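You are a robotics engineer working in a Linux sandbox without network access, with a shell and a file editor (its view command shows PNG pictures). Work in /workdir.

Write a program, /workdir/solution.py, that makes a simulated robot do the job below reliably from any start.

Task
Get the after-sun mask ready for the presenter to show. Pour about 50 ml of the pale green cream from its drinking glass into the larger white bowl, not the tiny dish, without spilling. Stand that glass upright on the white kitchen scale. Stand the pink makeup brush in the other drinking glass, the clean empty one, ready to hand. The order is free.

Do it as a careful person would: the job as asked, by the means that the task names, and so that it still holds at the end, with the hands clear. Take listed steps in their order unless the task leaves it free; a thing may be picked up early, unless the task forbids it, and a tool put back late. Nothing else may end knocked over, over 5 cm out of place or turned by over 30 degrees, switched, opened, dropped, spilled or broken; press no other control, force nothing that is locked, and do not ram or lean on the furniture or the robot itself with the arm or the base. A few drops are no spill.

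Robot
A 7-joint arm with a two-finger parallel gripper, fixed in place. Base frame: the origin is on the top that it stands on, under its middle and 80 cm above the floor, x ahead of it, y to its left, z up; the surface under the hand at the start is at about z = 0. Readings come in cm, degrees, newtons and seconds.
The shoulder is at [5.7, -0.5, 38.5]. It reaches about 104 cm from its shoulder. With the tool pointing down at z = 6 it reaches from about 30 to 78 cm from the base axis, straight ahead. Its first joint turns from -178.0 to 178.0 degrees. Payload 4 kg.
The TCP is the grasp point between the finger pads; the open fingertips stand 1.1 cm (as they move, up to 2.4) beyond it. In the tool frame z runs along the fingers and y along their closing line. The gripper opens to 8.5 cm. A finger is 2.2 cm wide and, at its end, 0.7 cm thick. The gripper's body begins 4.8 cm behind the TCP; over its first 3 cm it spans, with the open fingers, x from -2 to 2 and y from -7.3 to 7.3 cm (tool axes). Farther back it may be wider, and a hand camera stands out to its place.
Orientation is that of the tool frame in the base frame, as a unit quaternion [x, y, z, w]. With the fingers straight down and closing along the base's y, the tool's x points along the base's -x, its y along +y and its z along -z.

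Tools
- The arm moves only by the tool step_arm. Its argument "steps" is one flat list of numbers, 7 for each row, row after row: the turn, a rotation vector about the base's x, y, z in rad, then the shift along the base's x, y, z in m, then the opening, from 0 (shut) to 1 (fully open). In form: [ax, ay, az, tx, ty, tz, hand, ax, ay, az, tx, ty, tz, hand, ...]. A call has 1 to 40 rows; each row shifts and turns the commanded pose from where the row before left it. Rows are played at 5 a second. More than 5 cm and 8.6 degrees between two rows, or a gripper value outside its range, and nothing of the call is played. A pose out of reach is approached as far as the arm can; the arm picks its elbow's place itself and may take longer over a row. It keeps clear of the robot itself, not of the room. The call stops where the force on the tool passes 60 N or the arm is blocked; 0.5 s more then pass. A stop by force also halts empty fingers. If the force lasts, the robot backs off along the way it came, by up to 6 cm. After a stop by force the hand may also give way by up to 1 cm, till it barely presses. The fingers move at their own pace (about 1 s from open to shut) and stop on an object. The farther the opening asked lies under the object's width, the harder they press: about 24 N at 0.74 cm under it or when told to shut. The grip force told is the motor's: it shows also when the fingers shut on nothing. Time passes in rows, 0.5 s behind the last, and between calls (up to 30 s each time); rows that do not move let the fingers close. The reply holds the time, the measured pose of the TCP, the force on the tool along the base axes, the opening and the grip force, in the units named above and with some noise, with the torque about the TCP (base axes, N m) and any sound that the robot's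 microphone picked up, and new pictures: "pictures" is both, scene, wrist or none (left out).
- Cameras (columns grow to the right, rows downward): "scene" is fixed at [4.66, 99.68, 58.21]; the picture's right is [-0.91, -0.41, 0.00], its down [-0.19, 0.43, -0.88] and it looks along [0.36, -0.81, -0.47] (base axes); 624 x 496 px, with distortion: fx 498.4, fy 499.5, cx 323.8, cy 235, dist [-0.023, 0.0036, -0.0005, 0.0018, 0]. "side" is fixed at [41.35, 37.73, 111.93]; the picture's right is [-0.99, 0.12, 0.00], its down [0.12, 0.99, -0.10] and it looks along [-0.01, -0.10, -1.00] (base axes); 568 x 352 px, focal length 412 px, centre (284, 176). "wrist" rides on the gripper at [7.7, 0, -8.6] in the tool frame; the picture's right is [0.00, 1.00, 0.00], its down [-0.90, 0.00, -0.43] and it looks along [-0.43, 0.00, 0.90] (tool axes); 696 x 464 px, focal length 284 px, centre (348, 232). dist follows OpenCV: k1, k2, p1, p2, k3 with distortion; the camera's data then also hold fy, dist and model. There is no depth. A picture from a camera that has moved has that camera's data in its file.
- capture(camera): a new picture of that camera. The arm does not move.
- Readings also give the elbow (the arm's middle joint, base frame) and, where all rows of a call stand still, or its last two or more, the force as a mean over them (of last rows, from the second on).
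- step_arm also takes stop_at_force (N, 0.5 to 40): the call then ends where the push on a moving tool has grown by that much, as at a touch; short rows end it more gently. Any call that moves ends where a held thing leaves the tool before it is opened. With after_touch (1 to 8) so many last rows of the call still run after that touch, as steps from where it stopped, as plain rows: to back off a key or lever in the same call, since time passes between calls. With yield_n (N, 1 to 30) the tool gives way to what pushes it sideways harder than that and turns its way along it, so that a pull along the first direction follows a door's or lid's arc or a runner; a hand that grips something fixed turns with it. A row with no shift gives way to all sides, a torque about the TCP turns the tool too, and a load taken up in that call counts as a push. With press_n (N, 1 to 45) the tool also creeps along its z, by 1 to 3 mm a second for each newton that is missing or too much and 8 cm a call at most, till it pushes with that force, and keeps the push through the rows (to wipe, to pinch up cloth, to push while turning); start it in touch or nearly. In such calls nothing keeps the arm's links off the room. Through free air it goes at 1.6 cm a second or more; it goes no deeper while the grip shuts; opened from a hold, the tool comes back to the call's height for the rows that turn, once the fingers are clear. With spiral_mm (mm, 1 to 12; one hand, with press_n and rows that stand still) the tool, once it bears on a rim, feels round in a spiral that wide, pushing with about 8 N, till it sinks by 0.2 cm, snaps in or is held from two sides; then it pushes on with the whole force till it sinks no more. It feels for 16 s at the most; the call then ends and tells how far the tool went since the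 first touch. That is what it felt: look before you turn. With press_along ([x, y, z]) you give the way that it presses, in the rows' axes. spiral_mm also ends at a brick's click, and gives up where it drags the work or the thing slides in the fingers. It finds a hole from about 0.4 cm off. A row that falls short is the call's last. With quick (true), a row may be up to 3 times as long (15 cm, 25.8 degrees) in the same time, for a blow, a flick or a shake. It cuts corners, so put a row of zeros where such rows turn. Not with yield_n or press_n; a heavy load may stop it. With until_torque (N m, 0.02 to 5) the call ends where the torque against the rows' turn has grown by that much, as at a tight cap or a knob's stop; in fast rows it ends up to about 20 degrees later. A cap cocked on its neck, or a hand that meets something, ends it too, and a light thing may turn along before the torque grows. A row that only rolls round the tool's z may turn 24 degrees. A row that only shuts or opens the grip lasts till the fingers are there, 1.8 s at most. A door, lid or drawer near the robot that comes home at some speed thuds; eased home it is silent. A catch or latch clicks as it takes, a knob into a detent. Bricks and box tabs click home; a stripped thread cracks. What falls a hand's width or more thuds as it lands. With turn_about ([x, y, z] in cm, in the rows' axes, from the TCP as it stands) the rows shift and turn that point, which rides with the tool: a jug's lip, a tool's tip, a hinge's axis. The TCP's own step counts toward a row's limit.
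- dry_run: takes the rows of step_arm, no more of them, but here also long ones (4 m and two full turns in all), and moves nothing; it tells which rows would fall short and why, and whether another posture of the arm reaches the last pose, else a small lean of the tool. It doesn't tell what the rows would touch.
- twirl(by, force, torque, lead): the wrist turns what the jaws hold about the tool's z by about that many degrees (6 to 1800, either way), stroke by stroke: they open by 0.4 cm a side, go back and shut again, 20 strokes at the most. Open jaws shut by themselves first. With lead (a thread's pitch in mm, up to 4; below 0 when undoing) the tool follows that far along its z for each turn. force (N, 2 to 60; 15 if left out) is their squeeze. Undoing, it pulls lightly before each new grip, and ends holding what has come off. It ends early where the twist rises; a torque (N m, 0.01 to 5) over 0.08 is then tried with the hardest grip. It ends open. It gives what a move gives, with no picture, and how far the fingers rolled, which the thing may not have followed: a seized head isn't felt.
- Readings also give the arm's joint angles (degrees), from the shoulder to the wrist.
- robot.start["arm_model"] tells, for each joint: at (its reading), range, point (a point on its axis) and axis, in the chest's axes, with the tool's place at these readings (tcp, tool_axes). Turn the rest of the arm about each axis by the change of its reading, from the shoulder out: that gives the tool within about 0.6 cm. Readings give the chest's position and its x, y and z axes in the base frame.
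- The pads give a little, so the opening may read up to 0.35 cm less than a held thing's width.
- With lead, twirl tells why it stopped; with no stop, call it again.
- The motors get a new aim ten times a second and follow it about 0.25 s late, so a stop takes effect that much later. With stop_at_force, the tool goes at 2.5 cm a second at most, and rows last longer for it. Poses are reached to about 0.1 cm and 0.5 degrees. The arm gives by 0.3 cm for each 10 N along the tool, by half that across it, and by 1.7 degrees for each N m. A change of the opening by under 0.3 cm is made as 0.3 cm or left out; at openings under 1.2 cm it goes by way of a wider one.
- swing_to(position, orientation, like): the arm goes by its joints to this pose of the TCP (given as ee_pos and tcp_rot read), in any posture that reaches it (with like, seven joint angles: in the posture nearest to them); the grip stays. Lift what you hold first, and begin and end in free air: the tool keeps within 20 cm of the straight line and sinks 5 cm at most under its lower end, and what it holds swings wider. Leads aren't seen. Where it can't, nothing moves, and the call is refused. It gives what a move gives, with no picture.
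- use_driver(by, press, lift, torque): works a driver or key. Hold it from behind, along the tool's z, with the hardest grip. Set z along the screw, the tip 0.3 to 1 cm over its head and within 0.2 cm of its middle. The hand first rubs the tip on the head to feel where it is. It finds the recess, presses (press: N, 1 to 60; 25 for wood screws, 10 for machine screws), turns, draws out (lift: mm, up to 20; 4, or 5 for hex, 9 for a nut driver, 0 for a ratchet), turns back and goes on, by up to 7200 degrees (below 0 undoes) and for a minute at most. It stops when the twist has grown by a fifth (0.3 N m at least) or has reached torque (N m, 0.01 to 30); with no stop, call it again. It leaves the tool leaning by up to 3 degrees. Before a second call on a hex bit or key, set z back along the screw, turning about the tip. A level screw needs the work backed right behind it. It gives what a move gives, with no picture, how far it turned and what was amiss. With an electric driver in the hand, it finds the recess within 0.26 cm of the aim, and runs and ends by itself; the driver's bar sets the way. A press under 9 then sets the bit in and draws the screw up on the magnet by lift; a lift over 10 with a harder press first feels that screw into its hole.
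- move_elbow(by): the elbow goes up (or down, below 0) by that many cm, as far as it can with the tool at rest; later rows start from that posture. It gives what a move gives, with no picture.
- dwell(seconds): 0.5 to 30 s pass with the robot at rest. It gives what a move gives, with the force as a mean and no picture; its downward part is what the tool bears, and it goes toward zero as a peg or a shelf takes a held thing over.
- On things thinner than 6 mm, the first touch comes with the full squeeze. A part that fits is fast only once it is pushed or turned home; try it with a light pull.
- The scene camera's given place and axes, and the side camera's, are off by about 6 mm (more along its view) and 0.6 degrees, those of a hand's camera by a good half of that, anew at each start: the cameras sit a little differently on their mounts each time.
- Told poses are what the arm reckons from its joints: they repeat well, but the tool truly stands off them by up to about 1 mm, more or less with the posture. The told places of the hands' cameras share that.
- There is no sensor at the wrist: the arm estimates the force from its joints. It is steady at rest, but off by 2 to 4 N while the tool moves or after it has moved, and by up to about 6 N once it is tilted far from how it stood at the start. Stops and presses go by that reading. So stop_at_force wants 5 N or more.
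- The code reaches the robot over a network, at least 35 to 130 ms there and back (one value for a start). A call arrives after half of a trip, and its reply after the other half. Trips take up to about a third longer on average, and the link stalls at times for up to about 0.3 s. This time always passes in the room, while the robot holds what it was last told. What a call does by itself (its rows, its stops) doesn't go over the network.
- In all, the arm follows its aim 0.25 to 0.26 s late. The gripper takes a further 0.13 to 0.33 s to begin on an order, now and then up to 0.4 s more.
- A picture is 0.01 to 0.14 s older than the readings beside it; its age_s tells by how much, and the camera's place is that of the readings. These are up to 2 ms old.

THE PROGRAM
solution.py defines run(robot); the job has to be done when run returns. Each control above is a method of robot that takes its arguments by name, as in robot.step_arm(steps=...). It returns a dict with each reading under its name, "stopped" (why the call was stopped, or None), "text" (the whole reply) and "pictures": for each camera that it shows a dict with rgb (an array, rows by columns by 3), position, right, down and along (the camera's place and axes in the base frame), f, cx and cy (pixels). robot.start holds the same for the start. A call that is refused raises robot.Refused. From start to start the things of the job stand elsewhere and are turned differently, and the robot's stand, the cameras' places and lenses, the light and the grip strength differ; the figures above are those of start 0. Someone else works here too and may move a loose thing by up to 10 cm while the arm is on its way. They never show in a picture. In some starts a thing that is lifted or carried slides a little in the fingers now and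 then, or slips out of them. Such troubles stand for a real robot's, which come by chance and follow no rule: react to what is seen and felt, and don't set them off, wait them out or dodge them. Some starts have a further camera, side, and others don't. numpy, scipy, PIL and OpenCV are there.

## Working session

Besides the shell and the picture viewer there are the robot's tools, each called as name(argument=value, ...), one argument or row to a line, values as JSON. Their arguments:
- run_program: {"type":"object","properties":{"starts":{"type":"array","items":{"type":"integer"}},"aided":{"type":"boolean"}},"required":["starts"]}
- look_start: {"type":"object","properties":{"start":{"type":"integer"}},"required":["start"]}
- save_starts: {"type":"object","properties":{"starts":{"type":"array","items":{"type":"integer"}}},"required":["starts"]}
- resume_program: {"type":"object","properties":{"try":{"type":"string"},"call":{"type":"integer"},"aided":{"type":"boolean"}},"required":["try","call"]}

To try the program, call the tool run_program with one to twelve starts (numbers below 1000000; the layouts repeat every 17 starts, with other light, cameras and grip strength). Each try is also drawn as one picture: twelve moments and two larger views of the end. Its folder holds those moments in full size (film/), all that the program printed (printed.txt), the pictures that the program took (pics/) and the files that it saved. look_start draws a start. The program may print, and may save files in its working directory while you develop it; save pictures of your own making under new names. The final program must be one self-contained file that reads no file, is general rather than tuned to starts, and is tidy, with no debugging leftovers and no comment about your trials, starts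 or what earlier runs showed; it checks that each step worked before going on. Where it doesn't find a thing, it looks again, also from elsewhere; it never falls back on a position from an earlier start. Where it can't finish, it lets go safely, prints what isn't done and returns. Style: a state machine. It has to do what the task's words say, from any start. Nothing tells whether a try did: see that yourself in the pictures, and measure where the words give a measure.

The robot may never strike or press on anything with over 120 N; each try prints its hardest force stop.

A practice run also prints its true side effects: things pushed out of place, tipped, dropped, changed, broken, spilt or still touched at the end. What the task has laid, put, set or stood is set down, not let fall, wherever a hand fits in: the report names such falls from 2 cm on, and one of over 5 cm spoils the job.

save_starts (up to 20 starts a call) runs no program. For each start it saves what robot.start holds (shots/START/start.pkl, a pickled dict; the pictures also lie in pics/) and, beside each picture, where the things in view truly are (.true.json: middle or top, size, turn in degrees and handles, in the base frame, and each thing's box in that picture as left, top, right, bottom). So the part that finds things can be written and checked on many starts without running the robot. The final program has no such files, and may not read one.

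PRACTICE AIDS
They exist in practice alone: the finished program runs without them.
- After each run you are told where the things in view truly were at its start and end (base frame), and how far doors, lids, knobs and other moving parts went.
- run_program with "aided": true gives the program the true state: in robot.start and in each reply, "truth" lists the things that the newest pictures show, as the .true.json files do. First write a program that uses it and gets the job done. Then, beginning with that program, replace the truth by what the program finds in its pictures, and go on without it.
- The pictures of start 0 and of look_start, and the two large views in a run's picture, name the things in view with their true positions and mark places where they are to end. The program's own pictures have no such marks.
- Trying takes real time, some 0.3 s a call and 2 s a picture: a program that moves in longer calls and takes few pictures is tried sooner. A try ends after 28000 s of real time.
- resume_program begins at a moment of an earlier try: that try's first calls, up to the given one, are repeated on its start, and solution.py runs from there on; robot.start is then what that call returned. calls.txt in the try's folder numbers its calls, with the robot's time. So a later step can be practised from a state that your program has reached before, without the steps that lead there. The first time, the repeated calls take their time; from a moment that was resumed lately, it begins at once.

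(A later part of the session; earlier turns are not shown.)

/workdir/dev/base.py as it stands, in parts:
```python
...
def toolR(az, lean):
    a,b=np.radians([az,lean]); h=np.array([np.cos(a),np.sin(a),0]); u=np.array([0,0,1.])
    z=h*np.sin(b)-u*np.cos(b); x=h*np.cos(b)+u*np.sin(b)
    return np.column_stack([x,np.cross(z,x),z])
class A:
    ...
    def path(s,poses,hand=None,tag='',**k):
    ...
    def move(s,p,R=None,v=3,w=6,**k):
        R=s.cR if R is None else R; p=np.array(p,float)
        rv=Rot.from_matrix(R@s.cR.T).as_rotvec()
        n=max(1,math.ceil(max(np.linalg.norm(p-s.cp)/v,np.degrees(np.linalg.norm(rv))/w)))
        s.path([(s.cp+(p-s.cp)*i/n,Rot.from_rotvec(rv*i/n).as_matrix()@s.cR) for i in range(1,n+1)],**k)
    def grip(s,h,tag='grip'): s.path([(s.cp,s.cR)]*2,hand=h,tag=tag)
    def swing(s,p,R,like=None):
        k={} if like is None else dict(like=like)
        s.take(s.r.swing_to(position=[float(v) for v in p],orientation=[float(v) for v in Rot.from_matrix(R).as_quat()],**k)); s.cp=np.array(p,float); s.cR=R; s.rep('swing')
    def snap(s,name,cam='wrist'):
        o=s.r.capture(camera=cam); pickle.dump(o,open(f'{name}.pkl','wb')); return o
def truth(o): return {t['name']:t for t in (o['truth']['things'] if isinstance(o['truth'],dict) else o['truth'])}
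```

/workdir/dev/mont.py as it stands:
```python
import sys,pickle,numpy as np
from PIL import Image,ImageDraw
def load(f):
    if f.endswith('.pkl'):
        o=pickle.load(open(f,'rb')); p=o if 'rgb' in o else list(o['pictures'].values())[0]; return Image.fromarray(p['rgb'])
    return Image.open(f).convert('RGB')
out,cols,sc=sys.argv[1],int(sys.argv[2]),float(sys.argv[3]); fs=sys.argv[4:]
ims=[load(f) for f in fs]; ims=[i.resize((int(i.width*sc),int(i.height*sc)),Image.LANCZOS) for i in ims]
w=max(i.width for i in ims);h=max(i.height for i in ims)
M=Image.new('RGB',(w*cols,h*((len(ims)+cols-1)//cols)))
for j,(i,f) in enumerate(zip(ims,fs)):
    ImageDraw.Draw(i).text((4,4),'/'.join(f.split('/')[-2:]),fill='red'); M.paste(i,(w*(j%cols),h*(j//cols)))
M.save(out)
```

run_program(
  starts=[0],
  aided=true,
)

```text
start 0: the program ran to its end; ended at 254 s after 155 calls; force stops 0; side effects: none; picture: runs/004_start0/film.png
truly, at the start (base frame, cm): glass of mask cream middle [40.0, 35.4, 4.6], turned 102.0 degrees; mixing bowl middle [20.4, 25.4, 3.4], turned -145.0 degrees; kitchen scale pan top [56.8, 52.1, 1.8], turned -135.0 degrees; makeup brush middle [49.4, 41.4, 1.6], turned -45.0 degrees; tumbler middle [76.6, 39.5, 4.6], turned 104.0 degrees; red badminton racket middle [61.1, -3.5, 1.0], turned -131.0 degrees; pink rugby ball middle [71.5, 16.7, 5.2], turned -132.0 degrees; blue badminton racket middle [45.6, -12.5, 1.5], turned 65.0 degrees; yellow flying disc middle [65.3, -30.4, 8.1], turned -121.0 degrees; face mask sachet middle [33.4, -18.9, 0.2]; body mask box lid middle [40.9, -37.4, 20.5], turned to -0.0 degrees (shut 0.0, open 170.0)
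truly, at the end (base frame, cm): glass of mask cream middle [57.7, 53.2, 6.4], turned 36.0 degrees; mixing bowl middle [20.4, 25.4, 3.4], turned -146.0 degrees; kitchen scale pan top [56.8, 52.1, 1.8], turned -135.0 degrees; makeup brush middle [49.4, 41.4, 1.6], turned -45.0 degrees; tumbler middle [76.6, 39.5, 4.6], turned 104.0 degrees; kitchen scale middle [55.5, 53.4, 0.9], turned -135.0 degrees; kitchen scale tare button middle [45.5, 55.6, 1.9], slid to -0.0 (shut 0.0, open 0.2); after sun lotion pump bottle middle [73.5, 55.2, 8.9], turned -135.0 degrees; after sun lotion pump bottle pump middle [74.2, 55.9, 19.8], slid to -0.0 (shut 0.0, open 1.3); pink rugby ball middle [71.5, 16.7, 5.2], turned -132.0 degrees; dip dish middle [84.8, 50.9, 1.5], turned -135.0 degrees; touchpad middle [86.3, 16.9, 1.4], slid to -0.0 (shut 0.0, open 0.1)
truly, parts that move: body mask box lid turns from 0 (shut) to 170 (open) degrees: -0 at the start, -0 to -0 on the way, -0 at the end; kitchen scale tare button slides from 0 (shut) to 2 (open) mm: -0 at the start, -0 to -0 on the way, -0 at the end; after sun lotion pump bottle pump slides from 0 (shut) to 13 (open) mm: -0 at the start, -0 to -0 on the way, -0 at the end; touchpad slides from 0 (shut) to 1 (open) mm: -0 at the start, -0 to -0 on the way, -0 at the end
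6.8, 52.2, 14.0], 1) 
down t 191.8 p [56.66, 51.72, 7.78] F [-3.1, -0.3, -3.4] w 7.6 22.3 ([-0.4, -0.1, 1.3], [56.8, 52.2, 6.5], 1) 
grip t 193.2 p [56.61, 51.72, 7.78] F [-2.6, -0.5, -1.0] w 8.53 0.0 ([-0.4, -0.1, 1.4], [56.7, 52.2, 6.4], 0) 
back t 195.4 p [54.84, 47.81, 13.91] F [-2.9, -0.7, -2.6] w 8.53 0.0 ([-0.7, -0.1, 8.9], [56.7, 52.2, 6.4], 0) 
back2 t 196.9 p [51.63, 40.8, 12.79] F [-2.4, -1.3, -2.0] w 8.53 0.1 ([6.2, -0.1, 12.6], [56.7, 52.2, 6.4], 0) 
pre t 198.4 p [53.88, 46.08, 16.38] F [-3.6, -0.7, -1.4] w 8.53 0.0 ([-0.5, 0.1, 12.0], [56.7, 52.2, 6.4], 0) 
pre t 199.5 p [54.67, 47.96, 13.57] F [-2.5, 0.1, -1.6] w 8.53 0.0 ([-0.5, 0.1, 8.6], [56.7, 52.2, 6.4], 0) 
pre t 200.4 p [54.66, 47.93, 13.52] F [-2.7, -0.1, -2.1] w 8.53 0.0 ([-0.4, 0.1, 8.5], [56.7, 52.2, 6.4], 0) 
in t 204.0 p [56.46, 51.83, 7.62] F [-4.0, -2.8, 2.4] w 8.53 0.1 ([-0.4, 0.1, 1.2], [56.7, 52.2, 6.4], 0) 
grip t 206.1 p [56.51, 51.87, 7.62] F [-3.8, -2.5, 1.7] w 7.65 23.1 ([-0.4, -0.0, 1.3], [56.7, 52.3, 6.4], 0) 
lift2 t 207.9 p [56.46, 51.9, 9.42] F [-2.2, 0.0, -5.2] w 7.6 23.4 ([-0.3, -0.1, 1.3], [56.6, 52.4, 8.2], 0) 
lift t 210.6 p [56.48, 51.89, 16.0] F [-2.1, -0.6, -5.2] w 7.6 22.9 ([-0.3, 0.0, 1.2], [56.7, 52.3, 14.8], 0) 
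bowl t 216.1 p [24.81, 21.27, 15.32] F [-2.4, -1.0, -5.5] w 7.6 23.6 ([-0.8, 0.0, 1.6], [24.6, 21.5, 13.6], 7) 
48 t 219.9 p [25.81, 20.39, 14.35] F [-2.3, 0.2, -4.4] w 7.6 23.4 ([-0.4, -0.0, 1.7], [26.4, 19.9, 12.8], 51) 
76 t 227.2 p [25.37, 20.79, 13.94] F [-1.1, 2.0, 0.0] w 7.6 22.9 ([0.9, 0.1, 2.1], [25.7, 20.6, 11.7], 50) 

{'name': 'glass of mask cream', 'centre': [25.7, 20.6, 11.7], 'size': [8.0, 7.8, 9.2], 'yaw': 103.0, 'tilt': 50, 'foot_top_z': [4.7, 18.8]} {'name': 'mixing bowl', 'centre': [20.4, 25.4, 3.4], 'size': [15.0, 14.8, 6.8], 'yaw': -146.0, 'tilt': 0, 'foot_top_z': [0.0, 6.8]}
0 t 239.8 p [24.99, 20.99, 15.29] F [-0.7, 1.1, -6.2] w 7.6 22.6 ([0.2, 0.1, 2.0], [23.9, 22.0, 14.0], 13) 
over t 245.2 p [56.68, 51.44, 15.3] F [-3.0, -0.6, -6.1] w 7.6 22.0 ([0.1, 0.1, 1.9], [57.3, 52.7, 14.0], 13) 
down t 248.9 p [56.76, 51.42, 8.56] F [-3.6, 0.3, -5.1] w 7.6 23.0 ([0.1, 0.1, 2.0], [57.4, 52.7, 7.2], 13) 
grip t 250.1 p [56.75, 51.44, 8.59] F [-2.4, 0.4, -2.0] w 8.53 0.1 ([-0.0, 0.1, 3.0], [57.7, 53.2, 6.4], 0) 
back t 252.3 p [54.98, 47.53, 14.81] F [-3.5, 1.0, -2.3] w 8.53 0.1 ([-1.1, 0.1, 10.4], [57.7, 53.2, 6.4], 0) 
back2 t 253.8 p [51.77, 40.41, 13.64] F [-2.9, 0.7, -1.6] w 8.53 0.0 ([5.4, 0.1, 14.9], [57.7, 53.2, 6.4], 0)
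```

```bash
cd /workdir/runs/004_start0; grep -v -E "^(pre|back|\{|$)" printed.txt | cut -c1-170 | head -52;  python3 ../../dev/mont.py ../../pics/a.png 4 0.7 p0_3.pkl p1_0.pkl p1_3.pkl p2_3.pkl w1.pkl w2.pkl w3.pkl w4.pkl p1_s.pkl p2_s.pkl p3_s.pkl p3_00.pkl
```

```text
swing t 9.8 p [46.8, 26.21, 21.97] F [-1.1, -1.5, -2.8] w 8.53 0.0 ([-0.6, -0.0, 20.8], [40.0, 35.4, 4.6], 0) 
in t 17.4 p [40.11, 35.27, 5.9] F [-2.2, -2.0, -0.5] w 8.53 0.0 ([-0.6, -0.0, 1.2], [40.0, 35.4, 4.6], 0) stopped in row 16: the force on the tool changed by as much 
grip t 19.3 p [40.12, 35.24, 5.94] F [-2.4, -1.8, -1.9] w 7.72 23.2 ([-0.6, 0.0, 1.2], [40.0, 35.4, 4.6], 0) 
lift2 t 20.3 p [40.01, 35.4, 7.62] F [-1.8, -1.6, -7.5] w 7.67 21.9 ([-0.6, 0.0, 1.3], [39.9, 35.6, 6.2], 0) 
lift t 22.7 p [39.98, 35.41, 15.98] F [-1.8, -1.3, -5.5] w 7.67 22.3 ([-0.6, 0.0, 1.2], [39.9, 35.6, 14.6], 0) 
over t 26.5 p [56.81, 52.12, 15.3] F [-3.9, -1.7, -6.7] w 7.67 22.2 ([-0.6, 0.0, 1.3], [56.9, 52.3, 13.9], 1) 
down t 30.4 p [56.86, 52.01, 8.11] F [-2.9, -1.3, 1.1] w 7.67 21.7 ([-0.9, -0.0, 1.4], [56.9, 52.1, 6.5], 2) 
grip t 32.2 p [56.85, 51.99, 8.09] F [-2.3, -0.9, -1.2] w 8.53 0.0 ([-1.0, 0.0, 1.4], [56.9, 52.0, 6.4], 0) 
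in t 43.1 p [56.98, 51.97, 7.68] F [-3.0, -1.2, 2.5] w 8.53 0.0 ([-0.6, -0.1, 1.2], [57.0, 52.2, 6.4], 0) 
grip t 45.0 p [56.97, 52.0, 7.69] F [-3.0, -0.9, 2.6] w 7.75 22.6 ([-0.6, -0.1, 1.2], [57.0, 52.2, 6.4], 0) 
lift2 t 46.7 p [56.92, 51.97, 9.51] F [-2.8, -1.2, -5.0] w 7.67 21.4 ([-0.5, -0.0, 1.2], [57.0, 52.2, 8.2], 0) 
lift t 49.5 p [56.92, 51.99, 15.97] F [-2.4, -1.4, -5.1] w 7.67 21.9 ([-0.6, -0.0, 1.3], [57.0, 52.2, 14.6], 0) 
bowl t 54.8 p [24.98, 21.53, 15.27] F [-1.2, 0.4, -5.3] w 7.67 21.1 ([-0.6, 0.0, 1.3], [24.8, 21.7, 13.9], 0) 
48 t 58.7 p [26.0, 20.72, 14.33] F [-0.7, -0.7, -2.4] w 7.67 21.0 ([-0.6, 0.0, 1.3], [26.7, 20.2, 13.2], 48) 
58 t 61.4 p [25.92, 20.85, 14.07] F [-1.4, 1.3, -2.8] w 7.67 20.9 ([-0.6, -0.0, 1.3], [26.7, 20.2, 13.1], 58) 
0 t 74.1 p [24.98, 21.55, 15.33] F [-2.1, -1.4, -5.7] w 7.67 20.4 ([-0.6, -0.0, 1.3], [24.8, 21.7, 13.9], 0) 
over t 79.4 p [56.7, 52.0, 15.28] F [-2.9, -1.1, -5.7] w 7.67 20.9 ([-0.9, 0.0, 1.3], [56.7, 52.0, 13.7], 3) 
down t 83.1 p [56.67, 51.97, 8.54] F [-3.2, -1.5, 0.1] w 7.72 21.7 ([-1.2, 0.0, 1.4], [56.6, 51.8, 6.7], 5) 
grip t 84.9 p [56.66, 51.95, 8.55] F [-2.8, -1.1, -1.5] w 8.53 0.2 ([-1.4, 0.0, 1.6], [56.6, 51.7, 6.4], 0) 
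in t 95.8 p [56.53, 51.54, 7.67] F [-3.3, -0.9, 2.5] w 8.53 0.1 ([-0.4, -0.0, 1.3], [56.7, 51.9, 6.4], 0) 
grip t 97.8 p [56.56, 51.56, 7.68] F [-2.6, -0.8, 2.9] w 7.67 22.9 ([-0.4, -0.0, 1.3], [56.7, 51.9, 6.4], 0) 
lift2 t 99.0 p [56.41, 51.56, 9.32] F [-2.5, 0.1, -5.1] w 7.67 22.8 ([-0.5, -0.1, 1.3], [56.5, 51.9, 8.0], 0) 
lift t 101.0 p [56.47, 51.57, 15.99] F [-1.8, -0.1, -5.4] w 7.67 22.9 ([-0.4, -0.0, 1.3], [56.6, 51.9, 14.7], 0) 
bowl t 106.1 p [24.8, 21.41, 15.29] F [0.2, 0.2, -5.9] w 7.67 23.7 ([-0.5, 0.0, 1.2], [24.6, 21.6, 14.0], 0) 
48 t 110.0 p [25.85, 20.48, 14.37] F [-0.5, 0.6, -3.1] w 7.67 22.8 ([-0.4, -0.0, 1.3], [26.4, 20.0, 13.2], 48) 
64 t 114.8 p [25.56, 20.77, 13.97] F [-1.1, 1.3, -2.9] w 7.67 22.7 ([-0.4, -0.0, 1.2], [26.3, 20.1, 13.1], 64) 
0 t 127.5 p [24.81, 21.38, 15.38] F [-1.1, -1.2, -4.8] w 7.67 22.3 ([-0.0, 0.0, 1.4], [24.2, 21.9, 14.2], 6) 
over t 133.0 p [56.46, 51.8, 15.36] F [-1.8, 0.0, -4.5] w 7.67 22.1 ([-0.3, 0.0, 1.4], [56.7, 52.3, 14.0], 2) 
down t 136.7 p [56.48, 51.74, 7.83] F [-2.5, 0.6, -4.0] w 7.67 22.5 ([-0.3, 0.0, 1.4], [56.7, 52.2, 6.5], 2) 
grip t 138.1 p [56.53, 51.77, 7.85] F [-2.0, 0.1, -1.6] w 8.53 0.1 ([-0.3, 0.0, 1.5], [56.8, 52.3, 6.4], 0) 
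in t 148.8 p [56.55, 51.91, 7.54] F [-2.3, -2.4, 1.7] w 8.53 0.0 ([-0.2, 0.0, 1.2], [56.8, 52.4, 6.4], 0) 
grip t 150.9 p [56.62, 51.98, 7.55] F [-0.4, -0.2, 0.7] w 7.65 22.8 ([-0.2, -0.1, 1.3], [56.8, 52.5, 6.4], 0) 
lift2 t 152.1 p [56.58, 51.93, 9.37] F [-2.7, 0.0, -5.7] w 7.65 22.7 ([-0.2, 0.0, 1.3], [56.8, 52.4, 8.2], 0) 
lift t 154.1 p [56.51, 52.01, 15.95] F [-2.0, -0.4, -6.0] w 7.65 23.5 ([-0.2, -0.0, 1.2], [56.7, 52.5, 14.8], 0) 
bowl t 159.6 p [24.78, 21.38, 15.22] F [-1.0, -0.6, -6.0] w 7.65 23.2 ([-0.2, 0.0, 1.2], [24.4, 21.7, 14.1], 0) 
48 t 163.5 p [25.84, 20.52, 14.27] F [-1.8, 0.9, -3.6] w 7.65 23.3 ([-0.3, 0.0, 1.3], [26.3, 20.2, 13.1], 48) 
70 t 169.7 p [25.45, 20.79, 13.85] F [-1.0, 1.0, -2.7] w 7.65 23.3 ([-0.2, 0.0, 1.2], [26.1, 20.3, 12.9], 68) 
0 t 182.5 p [24.91, 21.35, 15.37] F [-2.0, 0.3, -6.3] w 7.65 22.6 ([-0.1, 0.0, 1.3], [24.4, 21.8, 14.2], 3) 
over t 187.9 p [56.6, 51.76, 15.26] F [-3.0, -0.8, -4.8] w 7.6 22.4 ([-0.4, 0.0, 1.3], [56.8, 52.2, 14.0], 1) 
down t 191.8 p [56.66, 51.72, 7.78] F [-3.1, -0.3, -3.4] w 7.6 22.3 ([-0.4, -0.1, 1.3], [56.8, 52.2, 6.5], 1) 
grip t 193.2 p [56.61, 51.72, 7.78] F [-2.6, -0.5, -1.0] w 8.53 0.0 ([-0.4, -0.1, 1.4], [56.7, 52.2, 6.4], 0) 
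in t 204.0 p [56.46, 51.83, 7.62] F [-4.0, -2.8, 2.4] w 8.53 0.1 ([-0.4, 0.1, 1.2], [56.7, 52.2, 6.4], 0) 
grip t 206.1 p [56.51, 51.87, 7.62] F [-3.8, -2.5, 1.7] w 7.65 23.1 ([-0.4, -0.0, 1.3], [56.7, 52.3, 6.4], 0) 
lift2 t 207.9 p [56.46, 51.9, 9.42] F [-2.2, 0.0, -5.2] w 7.6 23.4 ([-0.3, -0.1, 1.3], [56.6, 52.4, 8.2], 0) 
lift t 210.6 p [56.48, 51.89, 16.0] F [-2.1, -0.6, -5.2] w 7.6 22.9 ([-0.3, 0.0, 1.2], [56.7, 52.3, 14.8], 0) 
bowl t 216.1 p [24.81, 21.27, 15.32] F [-2.4, -1.0, -5.5] w 7.6 23.6 ([-0.8, 0.0, 1.6], [24.6, 21.5, 13.6], 7) 
48 t 219.9 p [25.81, 20.39, 14.35] F [-2.3, 0.2, -4.4] w 7.6 23.4 ([-0.4, -0.0, 1.7], [26.4, 19.9, 12.8], 51) 
76 t 227.2 p [25.37, 20.79, 13.94] F [-1.1, 2.0, 0.0] w 7.6 22.9 ([0.9, 0.1, 2.1], [25.7, 20.6, 11.7], 50) 
0 t 239.8 p [24.99, 20.99, 15.29] F [-0.7, 1.1, -6.2] w 7.6 22.6 ([0.2, 0.1, 2.0], [23.9, 22.0, 14.0], 13) 
over t 245.2 p [56.68, 51.44, 15.3] F [-3.0, -0.6, -6.1] w 7.6 22.0 ([0.1, 0.1, 1.9], [57.3, 52.7, 14.0], 13) 
down t 248.9 p [56.76, 51.42, 8.56] F [-3.6, 0.3, -5.1] w 7.6 23.0 ([0.1, 0.1, 2.0], [57.4, 52.7, 7.2], 13) 
grip t 250.1 p [56.75, 51.44, 8.59] F [-2.4, 0.4, -2.0] w 8.53 0.1 ([-0.0, 0.1, 3.0], [57.7, 53.2, 6.4], 0) 
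```

View /workdir/pics/a.png

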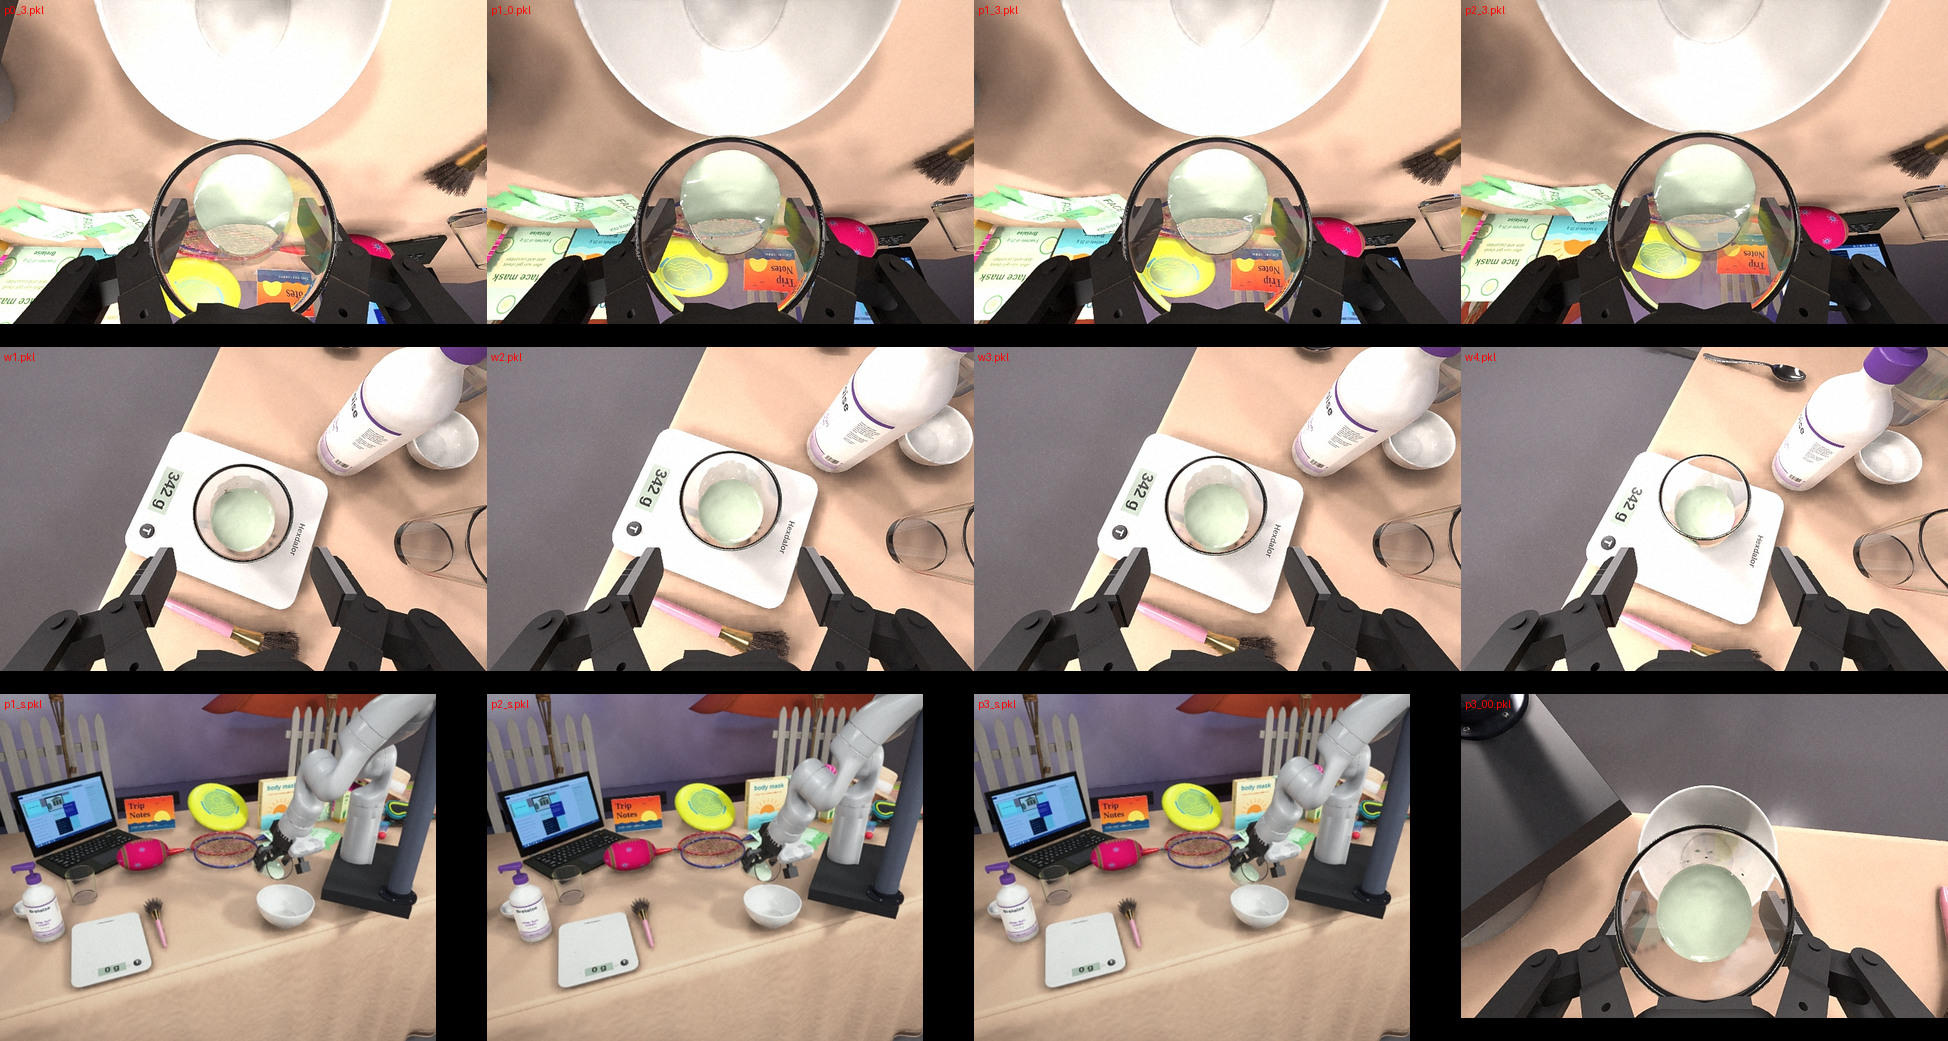

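```bash
cd /workdir/runs/004_start0; cat > ../../dev/crop.py <<'E'
import sys,pickle
from PIL import Image,ImageDraw
out,cols,sc=sys.argv[1],int(sys.argv[2]),float(sys.argv[3]); box=[int(v) for v in sys.argv[4].split(',')]; fs=sys.argv[5:]
def load(f):
    if f.endswith('.pkl'):
        o=pickle.load(open(f,'rb')); p=o if 'rgb' in o else list(o['pictures'].values())[0]; return Image.fromarray(p['rgb'])
    return Image.open(f).convert('RGB')
ims=[load(f).crop(box) for f in fs]; ims=[i.resize((int(i.width*sc),int(i.height*sc)),Image.BICUBIC) for i in ims]
w,h=ims[0].size
M=Image.new('RGB',(w*cols,h*((len(ims)+cols-1)//cols)))
for j,(i,f) in enumerate(zip(ims,fs)):
    ImageDraw.Draw(i).text((4,4),'/'.join(f.split('/')[-2:]),fill='red'); M.paste(i,(w*(j%cols),h*(j//cols)))
M.save(out)
E
python3 ../../dev/crop.py ../../pics/a.png 3 2 200,170,500,450 held0.pkl p0_48.pkl p0_3.pkl p2_0.pkl p2_3.pkl p2_back.pkl
```

```text
(no output)
```

View /workdir/pics/a.png

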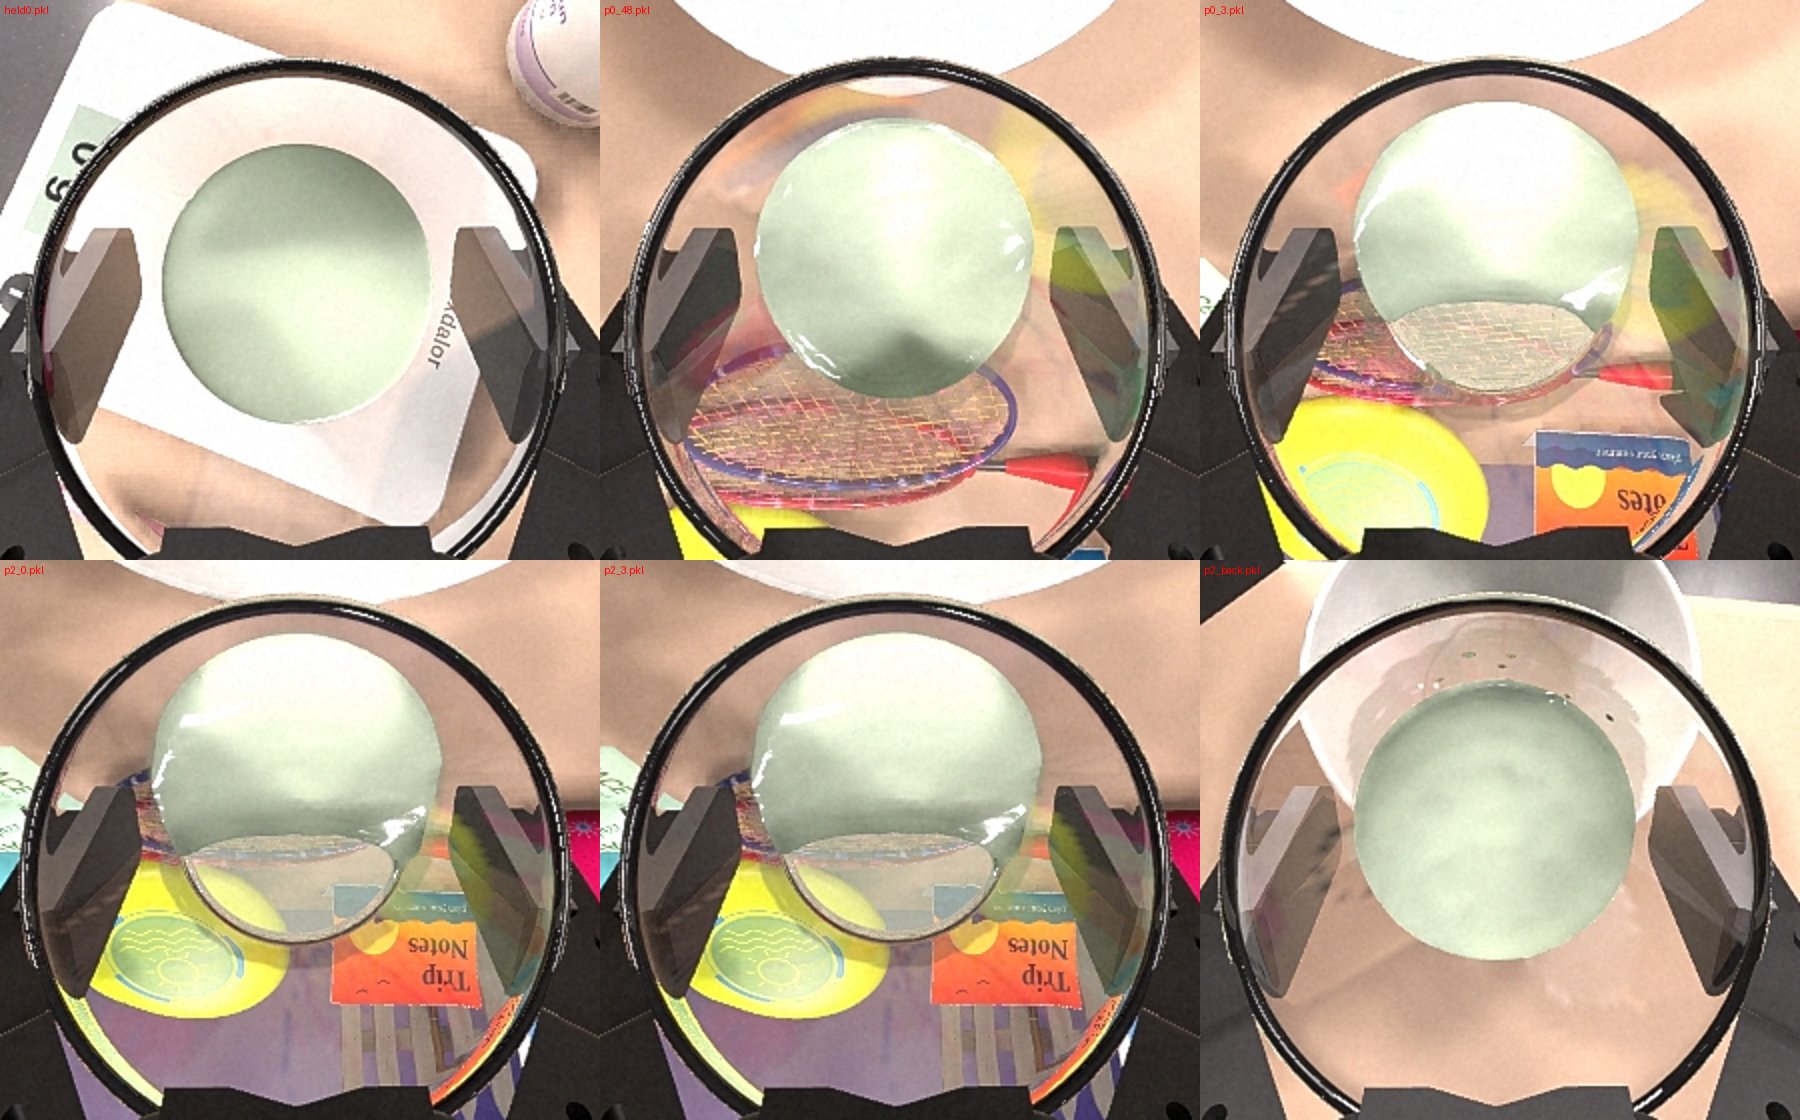

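```bash
cd /workdir; cat > dev/vis.py <<'E'
import pickle,numpy as np,cv2
from scipy import ndimage as ndi, optimize as opt
def load(f):
    o=pickle.load(open(f,'rb')); return o if 'rgb' in o else list(o['pictures'].values())[0]
def proj(c,P):
    d=np.asarray(P,float)-c['position']; z=d@c['along']; x=d@c['right']/z; y=d@c['down']/z
    if 'dist' in c:
        k1,k2,p1,p2,k3=c['dist']; r2=x*x+y*y; k=1+k1*r2+k2*r2*r2
        x,y=x*k+2*p1*x*y+p2*(r2+2*x*x), y*k+p1*(r2+2*y*y)+2*p2*x*y
    return np.stack([c['cx']+c['f']*x,c['cy']+c.get('fy',c['f'])*y],-1)
def samp(img,uv):
    return cv2.remap(img,uv[...,0].astype(np.float32),uv[...,1].astype(np.float32),cv2.INTER_LINEAR,borderMode=cv2.BORDER_REPLICATE)
def back(c,uv,z):
    uv=np.asarray(uv,float); d=c['along']+((uv[...,0]-c['cx'])/c['f'])[...,None]*c['right']+((uv[...,1]-c['cy'])/c['f'])[...,None]*c['down']
    return c['position']+d*((z-c['position'][2])/d[...,2])[...,None]
E
cat > /tmp/m.py <<'E'
import sys; sys.path.insert(0,'/workdir/dev')
from vis import *
from PIL import Image
# radial profiles on the rim plane, and cream outline on trial planes
for f,g in [('002_start0/pre14',(40,35.4,0)),('002_start0/pre7',(40,35.4,0)),('002_start0/in',(40,35.4,0)),('004_start0/w0',(56.9,52,1.8)),('004_start0/wo0',(56.9,52,1.8))]:
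    c=load(f'/workdir/runs/{f}.pkl'); img=c['rgb'].astype(np.float32)
    th=np.linspace(0,2*np.pi,120,endpoint=False); rr=np.arange(3.2,4.7,0.02); cen=np.array(g[:2],float)
    for it in range(3):
        P=np.stack([cen[0]+rr[None]*np.cos(th)[:,None],cen[1]+rr[None]*np.sin(th)[:,None],np.full((120,len(rr)),g[2]+9.1)],-1)
        S=ndi.gaussian_filter1d(samp(img,proj(c,P)).mean(-1),3,axis=1); r=rr[S.argmin(1)]
        A=np.column_stack([np.cos(th),np.sin(th),np.ones(120)]); x=opt.least_squares(lambda x:A@x-r,[0,0,3.9],loss='cauchy',f_scale=.03).x; cen+=x[:2]
    prof=np.median(samp(img,proj(c,P)).mean(-1),0)
    print(f,'cam',np.round(c['position']-g,1),'rim c',np.round(cen-g[:2],2),'r',x[2].round(3)); print('   ',prof[20:52:2].astype(int),rr[20],rr[50])
    m=(img[...,1]>img[...,0]+2)&(img[...,1]>img[...,2]+8)&(img[...,1]>90); m=ndi.binary_opening(m,iterations=2); L,n=ndi.label(m); k=np.argmax(np.bincount(L.ravel())[1:])+1
    m=ndi.binary_fill_holes(L==k); ct=max(cv2.findContours(m.astype(np.uint8),0,1)[0],key=len)[:,0]
    for z in (2.5,3.0,3.5,4.0,4.5):
        Q=back(c,ct,g[2]+z)[:,:2]; y=opt.least_squares(lambda x:np.hypot(*(Q-x[:2]).T)-x[2],[*cen,3.3],loss='cauchy',f_scale=.03).x
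        print('      z',z,np.round(y[:2]-cen,2),y[2].round(3))
E
python3 /tmp/m.py; cd runs/004_start0;  python3 ../../dev/crop.py ../../pics/a.png 2 4 250,0,450,200 wo0.pkl wo4.pkl;  python3 ../../dev/crop.py ../../pics/b.png 1 6 250,330,350,440 ../../shots/1/pics/000_scene.png; python3 ../../dev/crop.py ../../pics/c.png 1 6 440,325,540,435 ../../shots/1/pics/000_scene.png;  python3 ../../dev/mont.py ../../pics/b.png 2 1 ../../pics/b.png ../../pics/c.png
```

```text
002_start0/pre14 cam [-4.5 -4.8 29.3] rim c [-0.29 -0.31] r 3.756
    [201 167 103  80  82  81  96 142 196 222 222 219 218 220 220 220] 3.6000000000000005 4.200000000000001
      z 2.5 [0.15 0.24] 3.219
      z 3.0 [0.07 0.15] 3.158
      z 3.5 [-0.01  0.06] 3.097
      z 4.0 [-0.09 -0.03] 3.037
      z 4.5 [-0.18 -0.12] 2.976
002_start0/pre7 cam [-1.8 -2.  23.5] rim c [-0.26 -0.26] r 3.704
    [124  66  41  38  66  95 137 189 235 235 232 232 233 233 233 233] 3.6000000000000005 4.200000000000001
      z 2.5 [0.06 0.07] 3.318
      z 3.0 [0.02 0.03] 3.238
      z 3.5 [-0.02 -0.01] 3.159
      z 4.0 [-0.06 -0.05] 3.08
      z 4.5 [0.5  0.17] 2.421
002_start0/in cam [ 1.   1.  17.8] rim c [-0.11 -0.18] r 3.673
    [ 52  38  49  30  46 126 178 193 193 194 196 196 197 198 198 199] 3.6000000000000005 4.200000000000001
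      z 2.5 [-0.08 -0.08] 3.382
      z 3.0 [-0.04 -0.04] 3.271
      z 3.5 [-0.    0.01] 3.161
      z 4.0 [0.04 0.05] 3.05
      z 4.5 [0.08 0.09] 2.939
004_start0/w0 cam [-1.3 -2.6 23.6] rim c [-0.21 -0.27] r 3.701
    [115  58  35  38  73 105 164 227 254 253 253 253 253 252 252 252] 3.6000000000000005 4.200000000000001
      z 2.5 [0.04 0.11] 3.319
      z 3.0 [0.01 0.05] 3.241
      z 3.5 [-0.01 -0.01] 3.162
      z 4.0 [-0.04 -0.07] 3.084
      z 4.5 [-0.07 -0.12] 3.005
004_start0/wo0 cam [-4.5 -9.6 22.5] rim c [-0.33 -0.54] r 3.777
    [212 160  97  87  63  56  85 165 216 219 215 214 214 214 214 214] 3.6000000000000005 4.200000000000001
      z 2.5 [1.48 1.04] 2.063
      z 3.0 [0.9  1.05] 2.135
      z 3.5 [0.75 0.79] 2.092
      z 4.0 [0.74 0.55] 1.956
      z 4.5 [0.6  0.28] 1.903
```

View /workdir/pics/b.png

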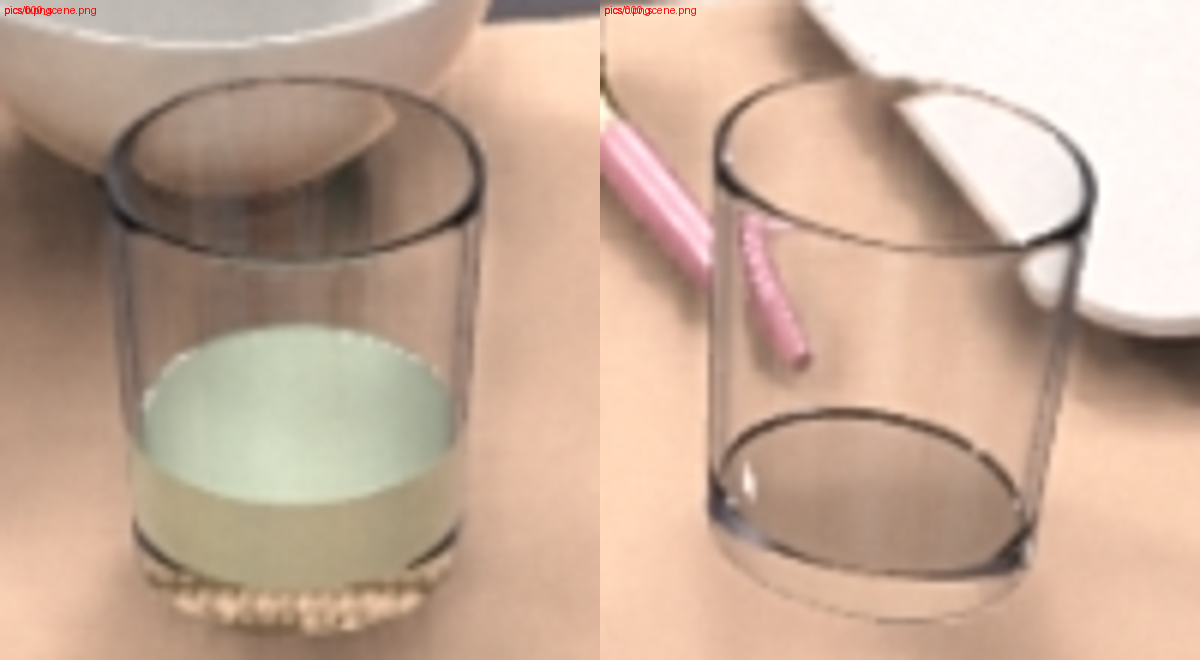

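```bash
cd /workdir; cat > dev/exp_pour.py <<'E'
def run(robot):
    a=A(robot); T=truth(robot.start); G='glass of mask cream'
    g=np.array(T[G]['centre']); b=np.array(T['mixing bowl']['centre']); S=np.array(T['kitchen scale pan']['top'])
    rad=lambda p: math.degrees(math.atan2(p[1],p[0]-6))
    L=48; H=6.25; u=np.array([0,0,1.])
    R=toolR(rad(g)+80,L); P=np.array([g[0],g[1],H])
    a.swing(P-R[:,2]*12+u*12,R,like=[rad(g)-20,30,0,110,0,40,-80])
    def pick(R):
        for d in (10,7.5):
            g=np.array(truth(a.snap('tmp'))[G]['centre']); P=g+[0,0,H-4.6]
            a.move(P-R[:,2]*d,R,tag='pre')
        a.move(P,R,v=0.5,tag='in',stop_at_force=8)
        a.grip(0.0); a.snap('grasp'); a.move([P[0],P[1],16],v=1,tag='lift')
    pick(R)
    R2=toolR(rad(S)+20,L); Q=np.array([S[0],S[1],H+1.8])
    def weigh(k,again=True):
        a.move(Q+[0,0,8],R2,v=2,w=4,tag='over'); o=a.snap(f'held{k}'); zf=truth(o)[G]['foot_top_z'][0]
        a.move(a.cp-[0,0,zf-1.8+0.1],v=0.5,tag='down',stop_at_force=9)
        a.grip(1.0); q=a.cp.copy()
        a.move(q-R2[:,2]*7.5,v=1,tag='back'); o=a.snap(f'wo{k}')
        a.move(q+u*8-R2[:,2]*3,toolR(rad(S)+20,30),v=2,tag='back2'); a.snap(f'w{k}')
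        if again: pick(R2)
    weigh(0)
    for k,tm in enumerate(ANG):
        b=np.array(truth(a.snap('tmp','side'))['mixing bowl']['centre'])
        az=rad(b)+70; da=math.radians(az-90+DIAG); h=np.array([math.cos(da),math.sin(da),0]); lip=np.array([b[0],b[1],0])-1.5*h
        def pose(t):
            Rt=Rot.from_rotvec(np.cross(u,h)*math.radians(t)).as_matrix()
            z=np.interp(t,[0,20,40,55,70,90],[19.5,19,17,15,13,11.5])
            return lip+u*z-Rt@(3.9*h+(9.2-H)*u), Rt@toolR(az,L)
        p,Rp=pose(0); a.move(p,Rp,v=2,w=4,tag='bowl'); a.snap(f'p{k}_00')
        a.path([pose(t) for t in np.linspace(3,60,20)],tag='60'); a.snap(f'p{k}_60')
        a.path([pose(t) for t in np.arange(61,tm+.1,1)],tag=f'{tm}'); print(a.o['joint angles'],a.o['text'].split('chest axes')[1][55:])
        for j in range(3):
            a.snap(f'p{k}_{j}'); 
            if j==0: a.snap(f'p{k}_s','scene')
            o=robot.dwell(seconds=[1,3,6][j])
        o=a.snap(f'p{k}_3')
        a.path([pose(t) for t in np.linspace(tm,0,30)[1:]],tag='0'); a.snap(f'p{k}_back'); a.snap(f'p{k}_side','side')
        weigh(k+1,k<len(ANG)-1)
E
(cat dev/base.py; echo "ANG=[75,80,85,90,100]; DIAG=0"; cat dev/exp_pour.py) > solution.py
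```

```text
(no output)
```

run_program(
  starts=[0],
  aided=true,
)

```text
start 0: the program ran to its end; ended at 342 s after 182 calls; force stops 0; side effects: none; picture: runs/005_start0/film.png
truly, at the start (base frame, cm): glass of mask cream middle [40.0, 35.4, 4.6], turned 102.0 degrees; mixing bowl middle [20.4, 25.4, 3.4], turned -145.0 degrees; kitchen scale pan top [56.8, 52.1, 1.8], turned -135.0 degrees; makeup brush middle [49.4, 41.4, 1.6], turned -45.0 degrees; tumbler middle [76.6, 39.5, 4.6], turned 104.0 degrees; red badminton racket middle [61.1, -3.5, 1.0], turned -131.0 degrees; pink rugby ball middle [71.5, 16.7, 5.2], turned -132.0 degrees; blue badminton racket middle [45.6, -12.5, 1.5], turned 65.0 degrees; yellow flying disc middle [65.3, -30.4, 8.1], turned -121.0 degrees; face mask sachet middle [33.4, -18.9, 0.2]; body mask box lid middle [40.9, -37.4, 20.5], turned to -0.0 degrees (shut 0.0, open 170.0)
truly, at the end (base frame, cm): glass of mask cream middle [56.5, 51.1, 6.4], turned 36.0 degrees; mixing bowl middle [20.4, 25.4, 3.4], turned -145.0 degrees; kitchen scale pan top [56.8, 52.1, 1.8], turned -135.0 degrees; makeup brush middle [49.4, 41.4, 1.6], turned -45.0 degrees; tumbler middle [76.6, 39.5, 4.6], turned 104.0 degrees; kitchen scale middle [55.5, 53.4, 0.9], turned -135.0 degrees; after sun lotion pump bottle pump middle [74.2, 55.9, 19.8], slid to -0.0 (shut 0.0, open 1.3); kitchen scale tare button middle [45.5, 55.6, 1.9], slid to -0.0 (shut 0.0, open 0.2); after sun lotion pump bottle middle [73.5, 55.2, 8.9], turned -135.0 degrees; dip dish middle [84.8, 50.9, 1.5], turned -135.0 degrees; pink rugby ball middle [71.5, 16.7, 5.2], turned -132.0 degrees; spoon middle [77.4, 76.0, 0.9],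 turned -47.0 degrees; water jug middle [96.2, 62.2, 10.5], turned 65.0 degrees
truly, parts that move: body mask box lid turns from 0 (shut) to 170 (open) degrees: -0 at the start, -0 to -0 on the way, -0 at the end; kitchen scale tare button slides from 0 (shut) to 2 (open) mm: -0 at the start, -0 to -0 on the way, -0 at the end; after sun lotion pump bottle pump slides from 0 (shut) to 13 (open) mm: -0 at the start, -0 to -0 on the way, -0 at the end; touchpad slides from 0 (shut) to 1 (open) mm: -0 at the start, -0 to -0 on the way, -0 at the end
.94, 16.24] F [-1.0, 2.0, -5.1] w 7.6 22.8 ([-1.0, 0.0, 1.6], [14.1, 20.3, 15.3], 60) 
90 t 243.2 p [16.85, 21.92, 15.32] F [-1.4, 4.9, -5.3] w 7.6 24.1 ([-0.9, 0.0, 1.6], [15.1, 21.2, 15.3], 90) 
[36.4, 80.4, 18.8, 94.2, 140.3, -106.2, -79.8] 
0 t 261.9 p [16.09, 21.24, 16.55] F [-1.9, 0.1, -6.2] w 7.6 23.4 ([-1.0, 0.0, 1.7], [15.7, 21.7, 14.7], 3) 
over t 267.9 p [56.65, 51.4, 15.99] F [-3.9, -0.5, -4.5] w 7.6 23.2 ([-0.9, -0.0, 1.7], [56.9, 52.0, 14.2], 3) 
down t 271.8 p [56.74, 51.39, 8.34] F [-3.6, 0.3, -4.6] w 7.6 22.7 ([-0.8, -0.0, 1.7], [57.0, 52.0, 6.6], 3) 
grip t 273.2 p [56.64, 51.44, 8.37] F [-3.1, 0.0, -3.1] w 8.53 0.0 ([-1.1, -0.1, 1.8], [56.8, 52.0, 6.4], 0) 
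back t 275.4 p [54.33, 46.27, 13.46] F [-2.6, 0.4, -1.3] w 8.53 0.1 ([-1.0, -0.1, 9.4], [56.8, 52.0, 6.4], 0) 
back2 t 277.8 p [55.63, 49.36, 18.37] F [-1.8, -0.2, -2.4] w 8.53 0.1 ([-3.4, -0.0, 11.8], [56.8, 52.0, 6.4], 0) 
pre t 280.3 p [53.64, 44.59, 14.9] F [-3.3, 0.4, -2.9] w 8.53 0.0 ([-0.8, -0.2, 11.7], [56.8, 52.0, 6.4], 0) 
pre t 281.2 p [54.34, 46.21, 13.13] F [-2.9, 0.0, -1.3] w 8.53 0.1 ([-0.7, -0.2, 9.2], [56.8, 52.0, 6.4], 0) 
in t 284.8 p [56.54, 51.26, 8.16] F [-3.5, 0.3, -1.3] w 8.53 0.1 ([-0.8, -0.1, 1.8], [56.8, 52.0, 6.4], 0) 
grip t 286.7 p [56.62, 51.3, 8.19] F [-3.4, 0.9, -1.2] w 7.6 23.4 ([-0.9, 0.0, 1.7], [56.9, 51.9, 6.4], 0) 
lift t 289.0 p [56.59, 51.25, 16.13] F [-2.3, 0.4, -6.4] w 7.6 23.6 ([-0.9, 0.0, 1.8], [56.9, 51.9, 14.3], 0) 
bowl t 294.9 p [16.02, 21.1, 16.62] F [-1.5, -1.0, -6.1] w 7.6 24.3 ([-1.3, 0.0, 2.0], [15.6, 21.6, 14.3], 10) 
60 t 299.6 p [15.54, 20.75, 16.25] F [-0.1, 2.4, -4.5] w 7.6 23.5 ([-1.2, 0.0, 2.0], [13.6, 20.0, 15.1], 61) 
100 t 308.3 p [17.29, 22.27, 15.88] F [-1.6, 4.8, -4.7] w 7.6 24.0 ([-1.3, -0.0, 2.1], [15.1, 21.3, 16.3], 100) 
[31.5, 83.5, 11.4, 90.1, 143.0, -108.5, -92.4] 
0 t 327.0 p [16.04, 21.16, 16.56] F [-1.9, -0.9, -5.5] w 7.6 23.2 ([-1.2, 0.0, 2.0], [15.6, 21.7, 14.3], 10) 
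over t 333.2 p [56.52, 51.36, 16.0] F [-4.2, -0.8, -4.8] w 7.6 23.7 ([-1.2, -0.0, 2.1], [56.8, 52.0, 13.7], 10) 
down t 336.7 p [56.6, 51.29, 9.42] F [-3.5, 0.0, -4.7] w 7.6 23.5 ([-1.2, 0.0, 2.0], [56.9, 51.9, 7.2], 10) 
grip t 337.9 p [56.6, 51.3, 9.44] F [-2.9, 0.3, -2.0] w 8.53 0.0 ([-2.4, 0.0, 1.9], [56.5, 51.1, 6.4], 0) 
back t 340.1 p [54.26, 46.21, 14.58] F [-3.8, 0.0, -1.9] w 8.53 0.0 ([-2.4, 0.0, 9.5], [56.5, 51.1, 6.4], 0) 
back2 t 342.1 p [55.58, 49.2, 19.44] F [-1.7, 0.2, -2.7] w 8.53 0.1 ([-4.6, 0.1, 12.4], [56.5, 51.1, 6.4], 0)
```

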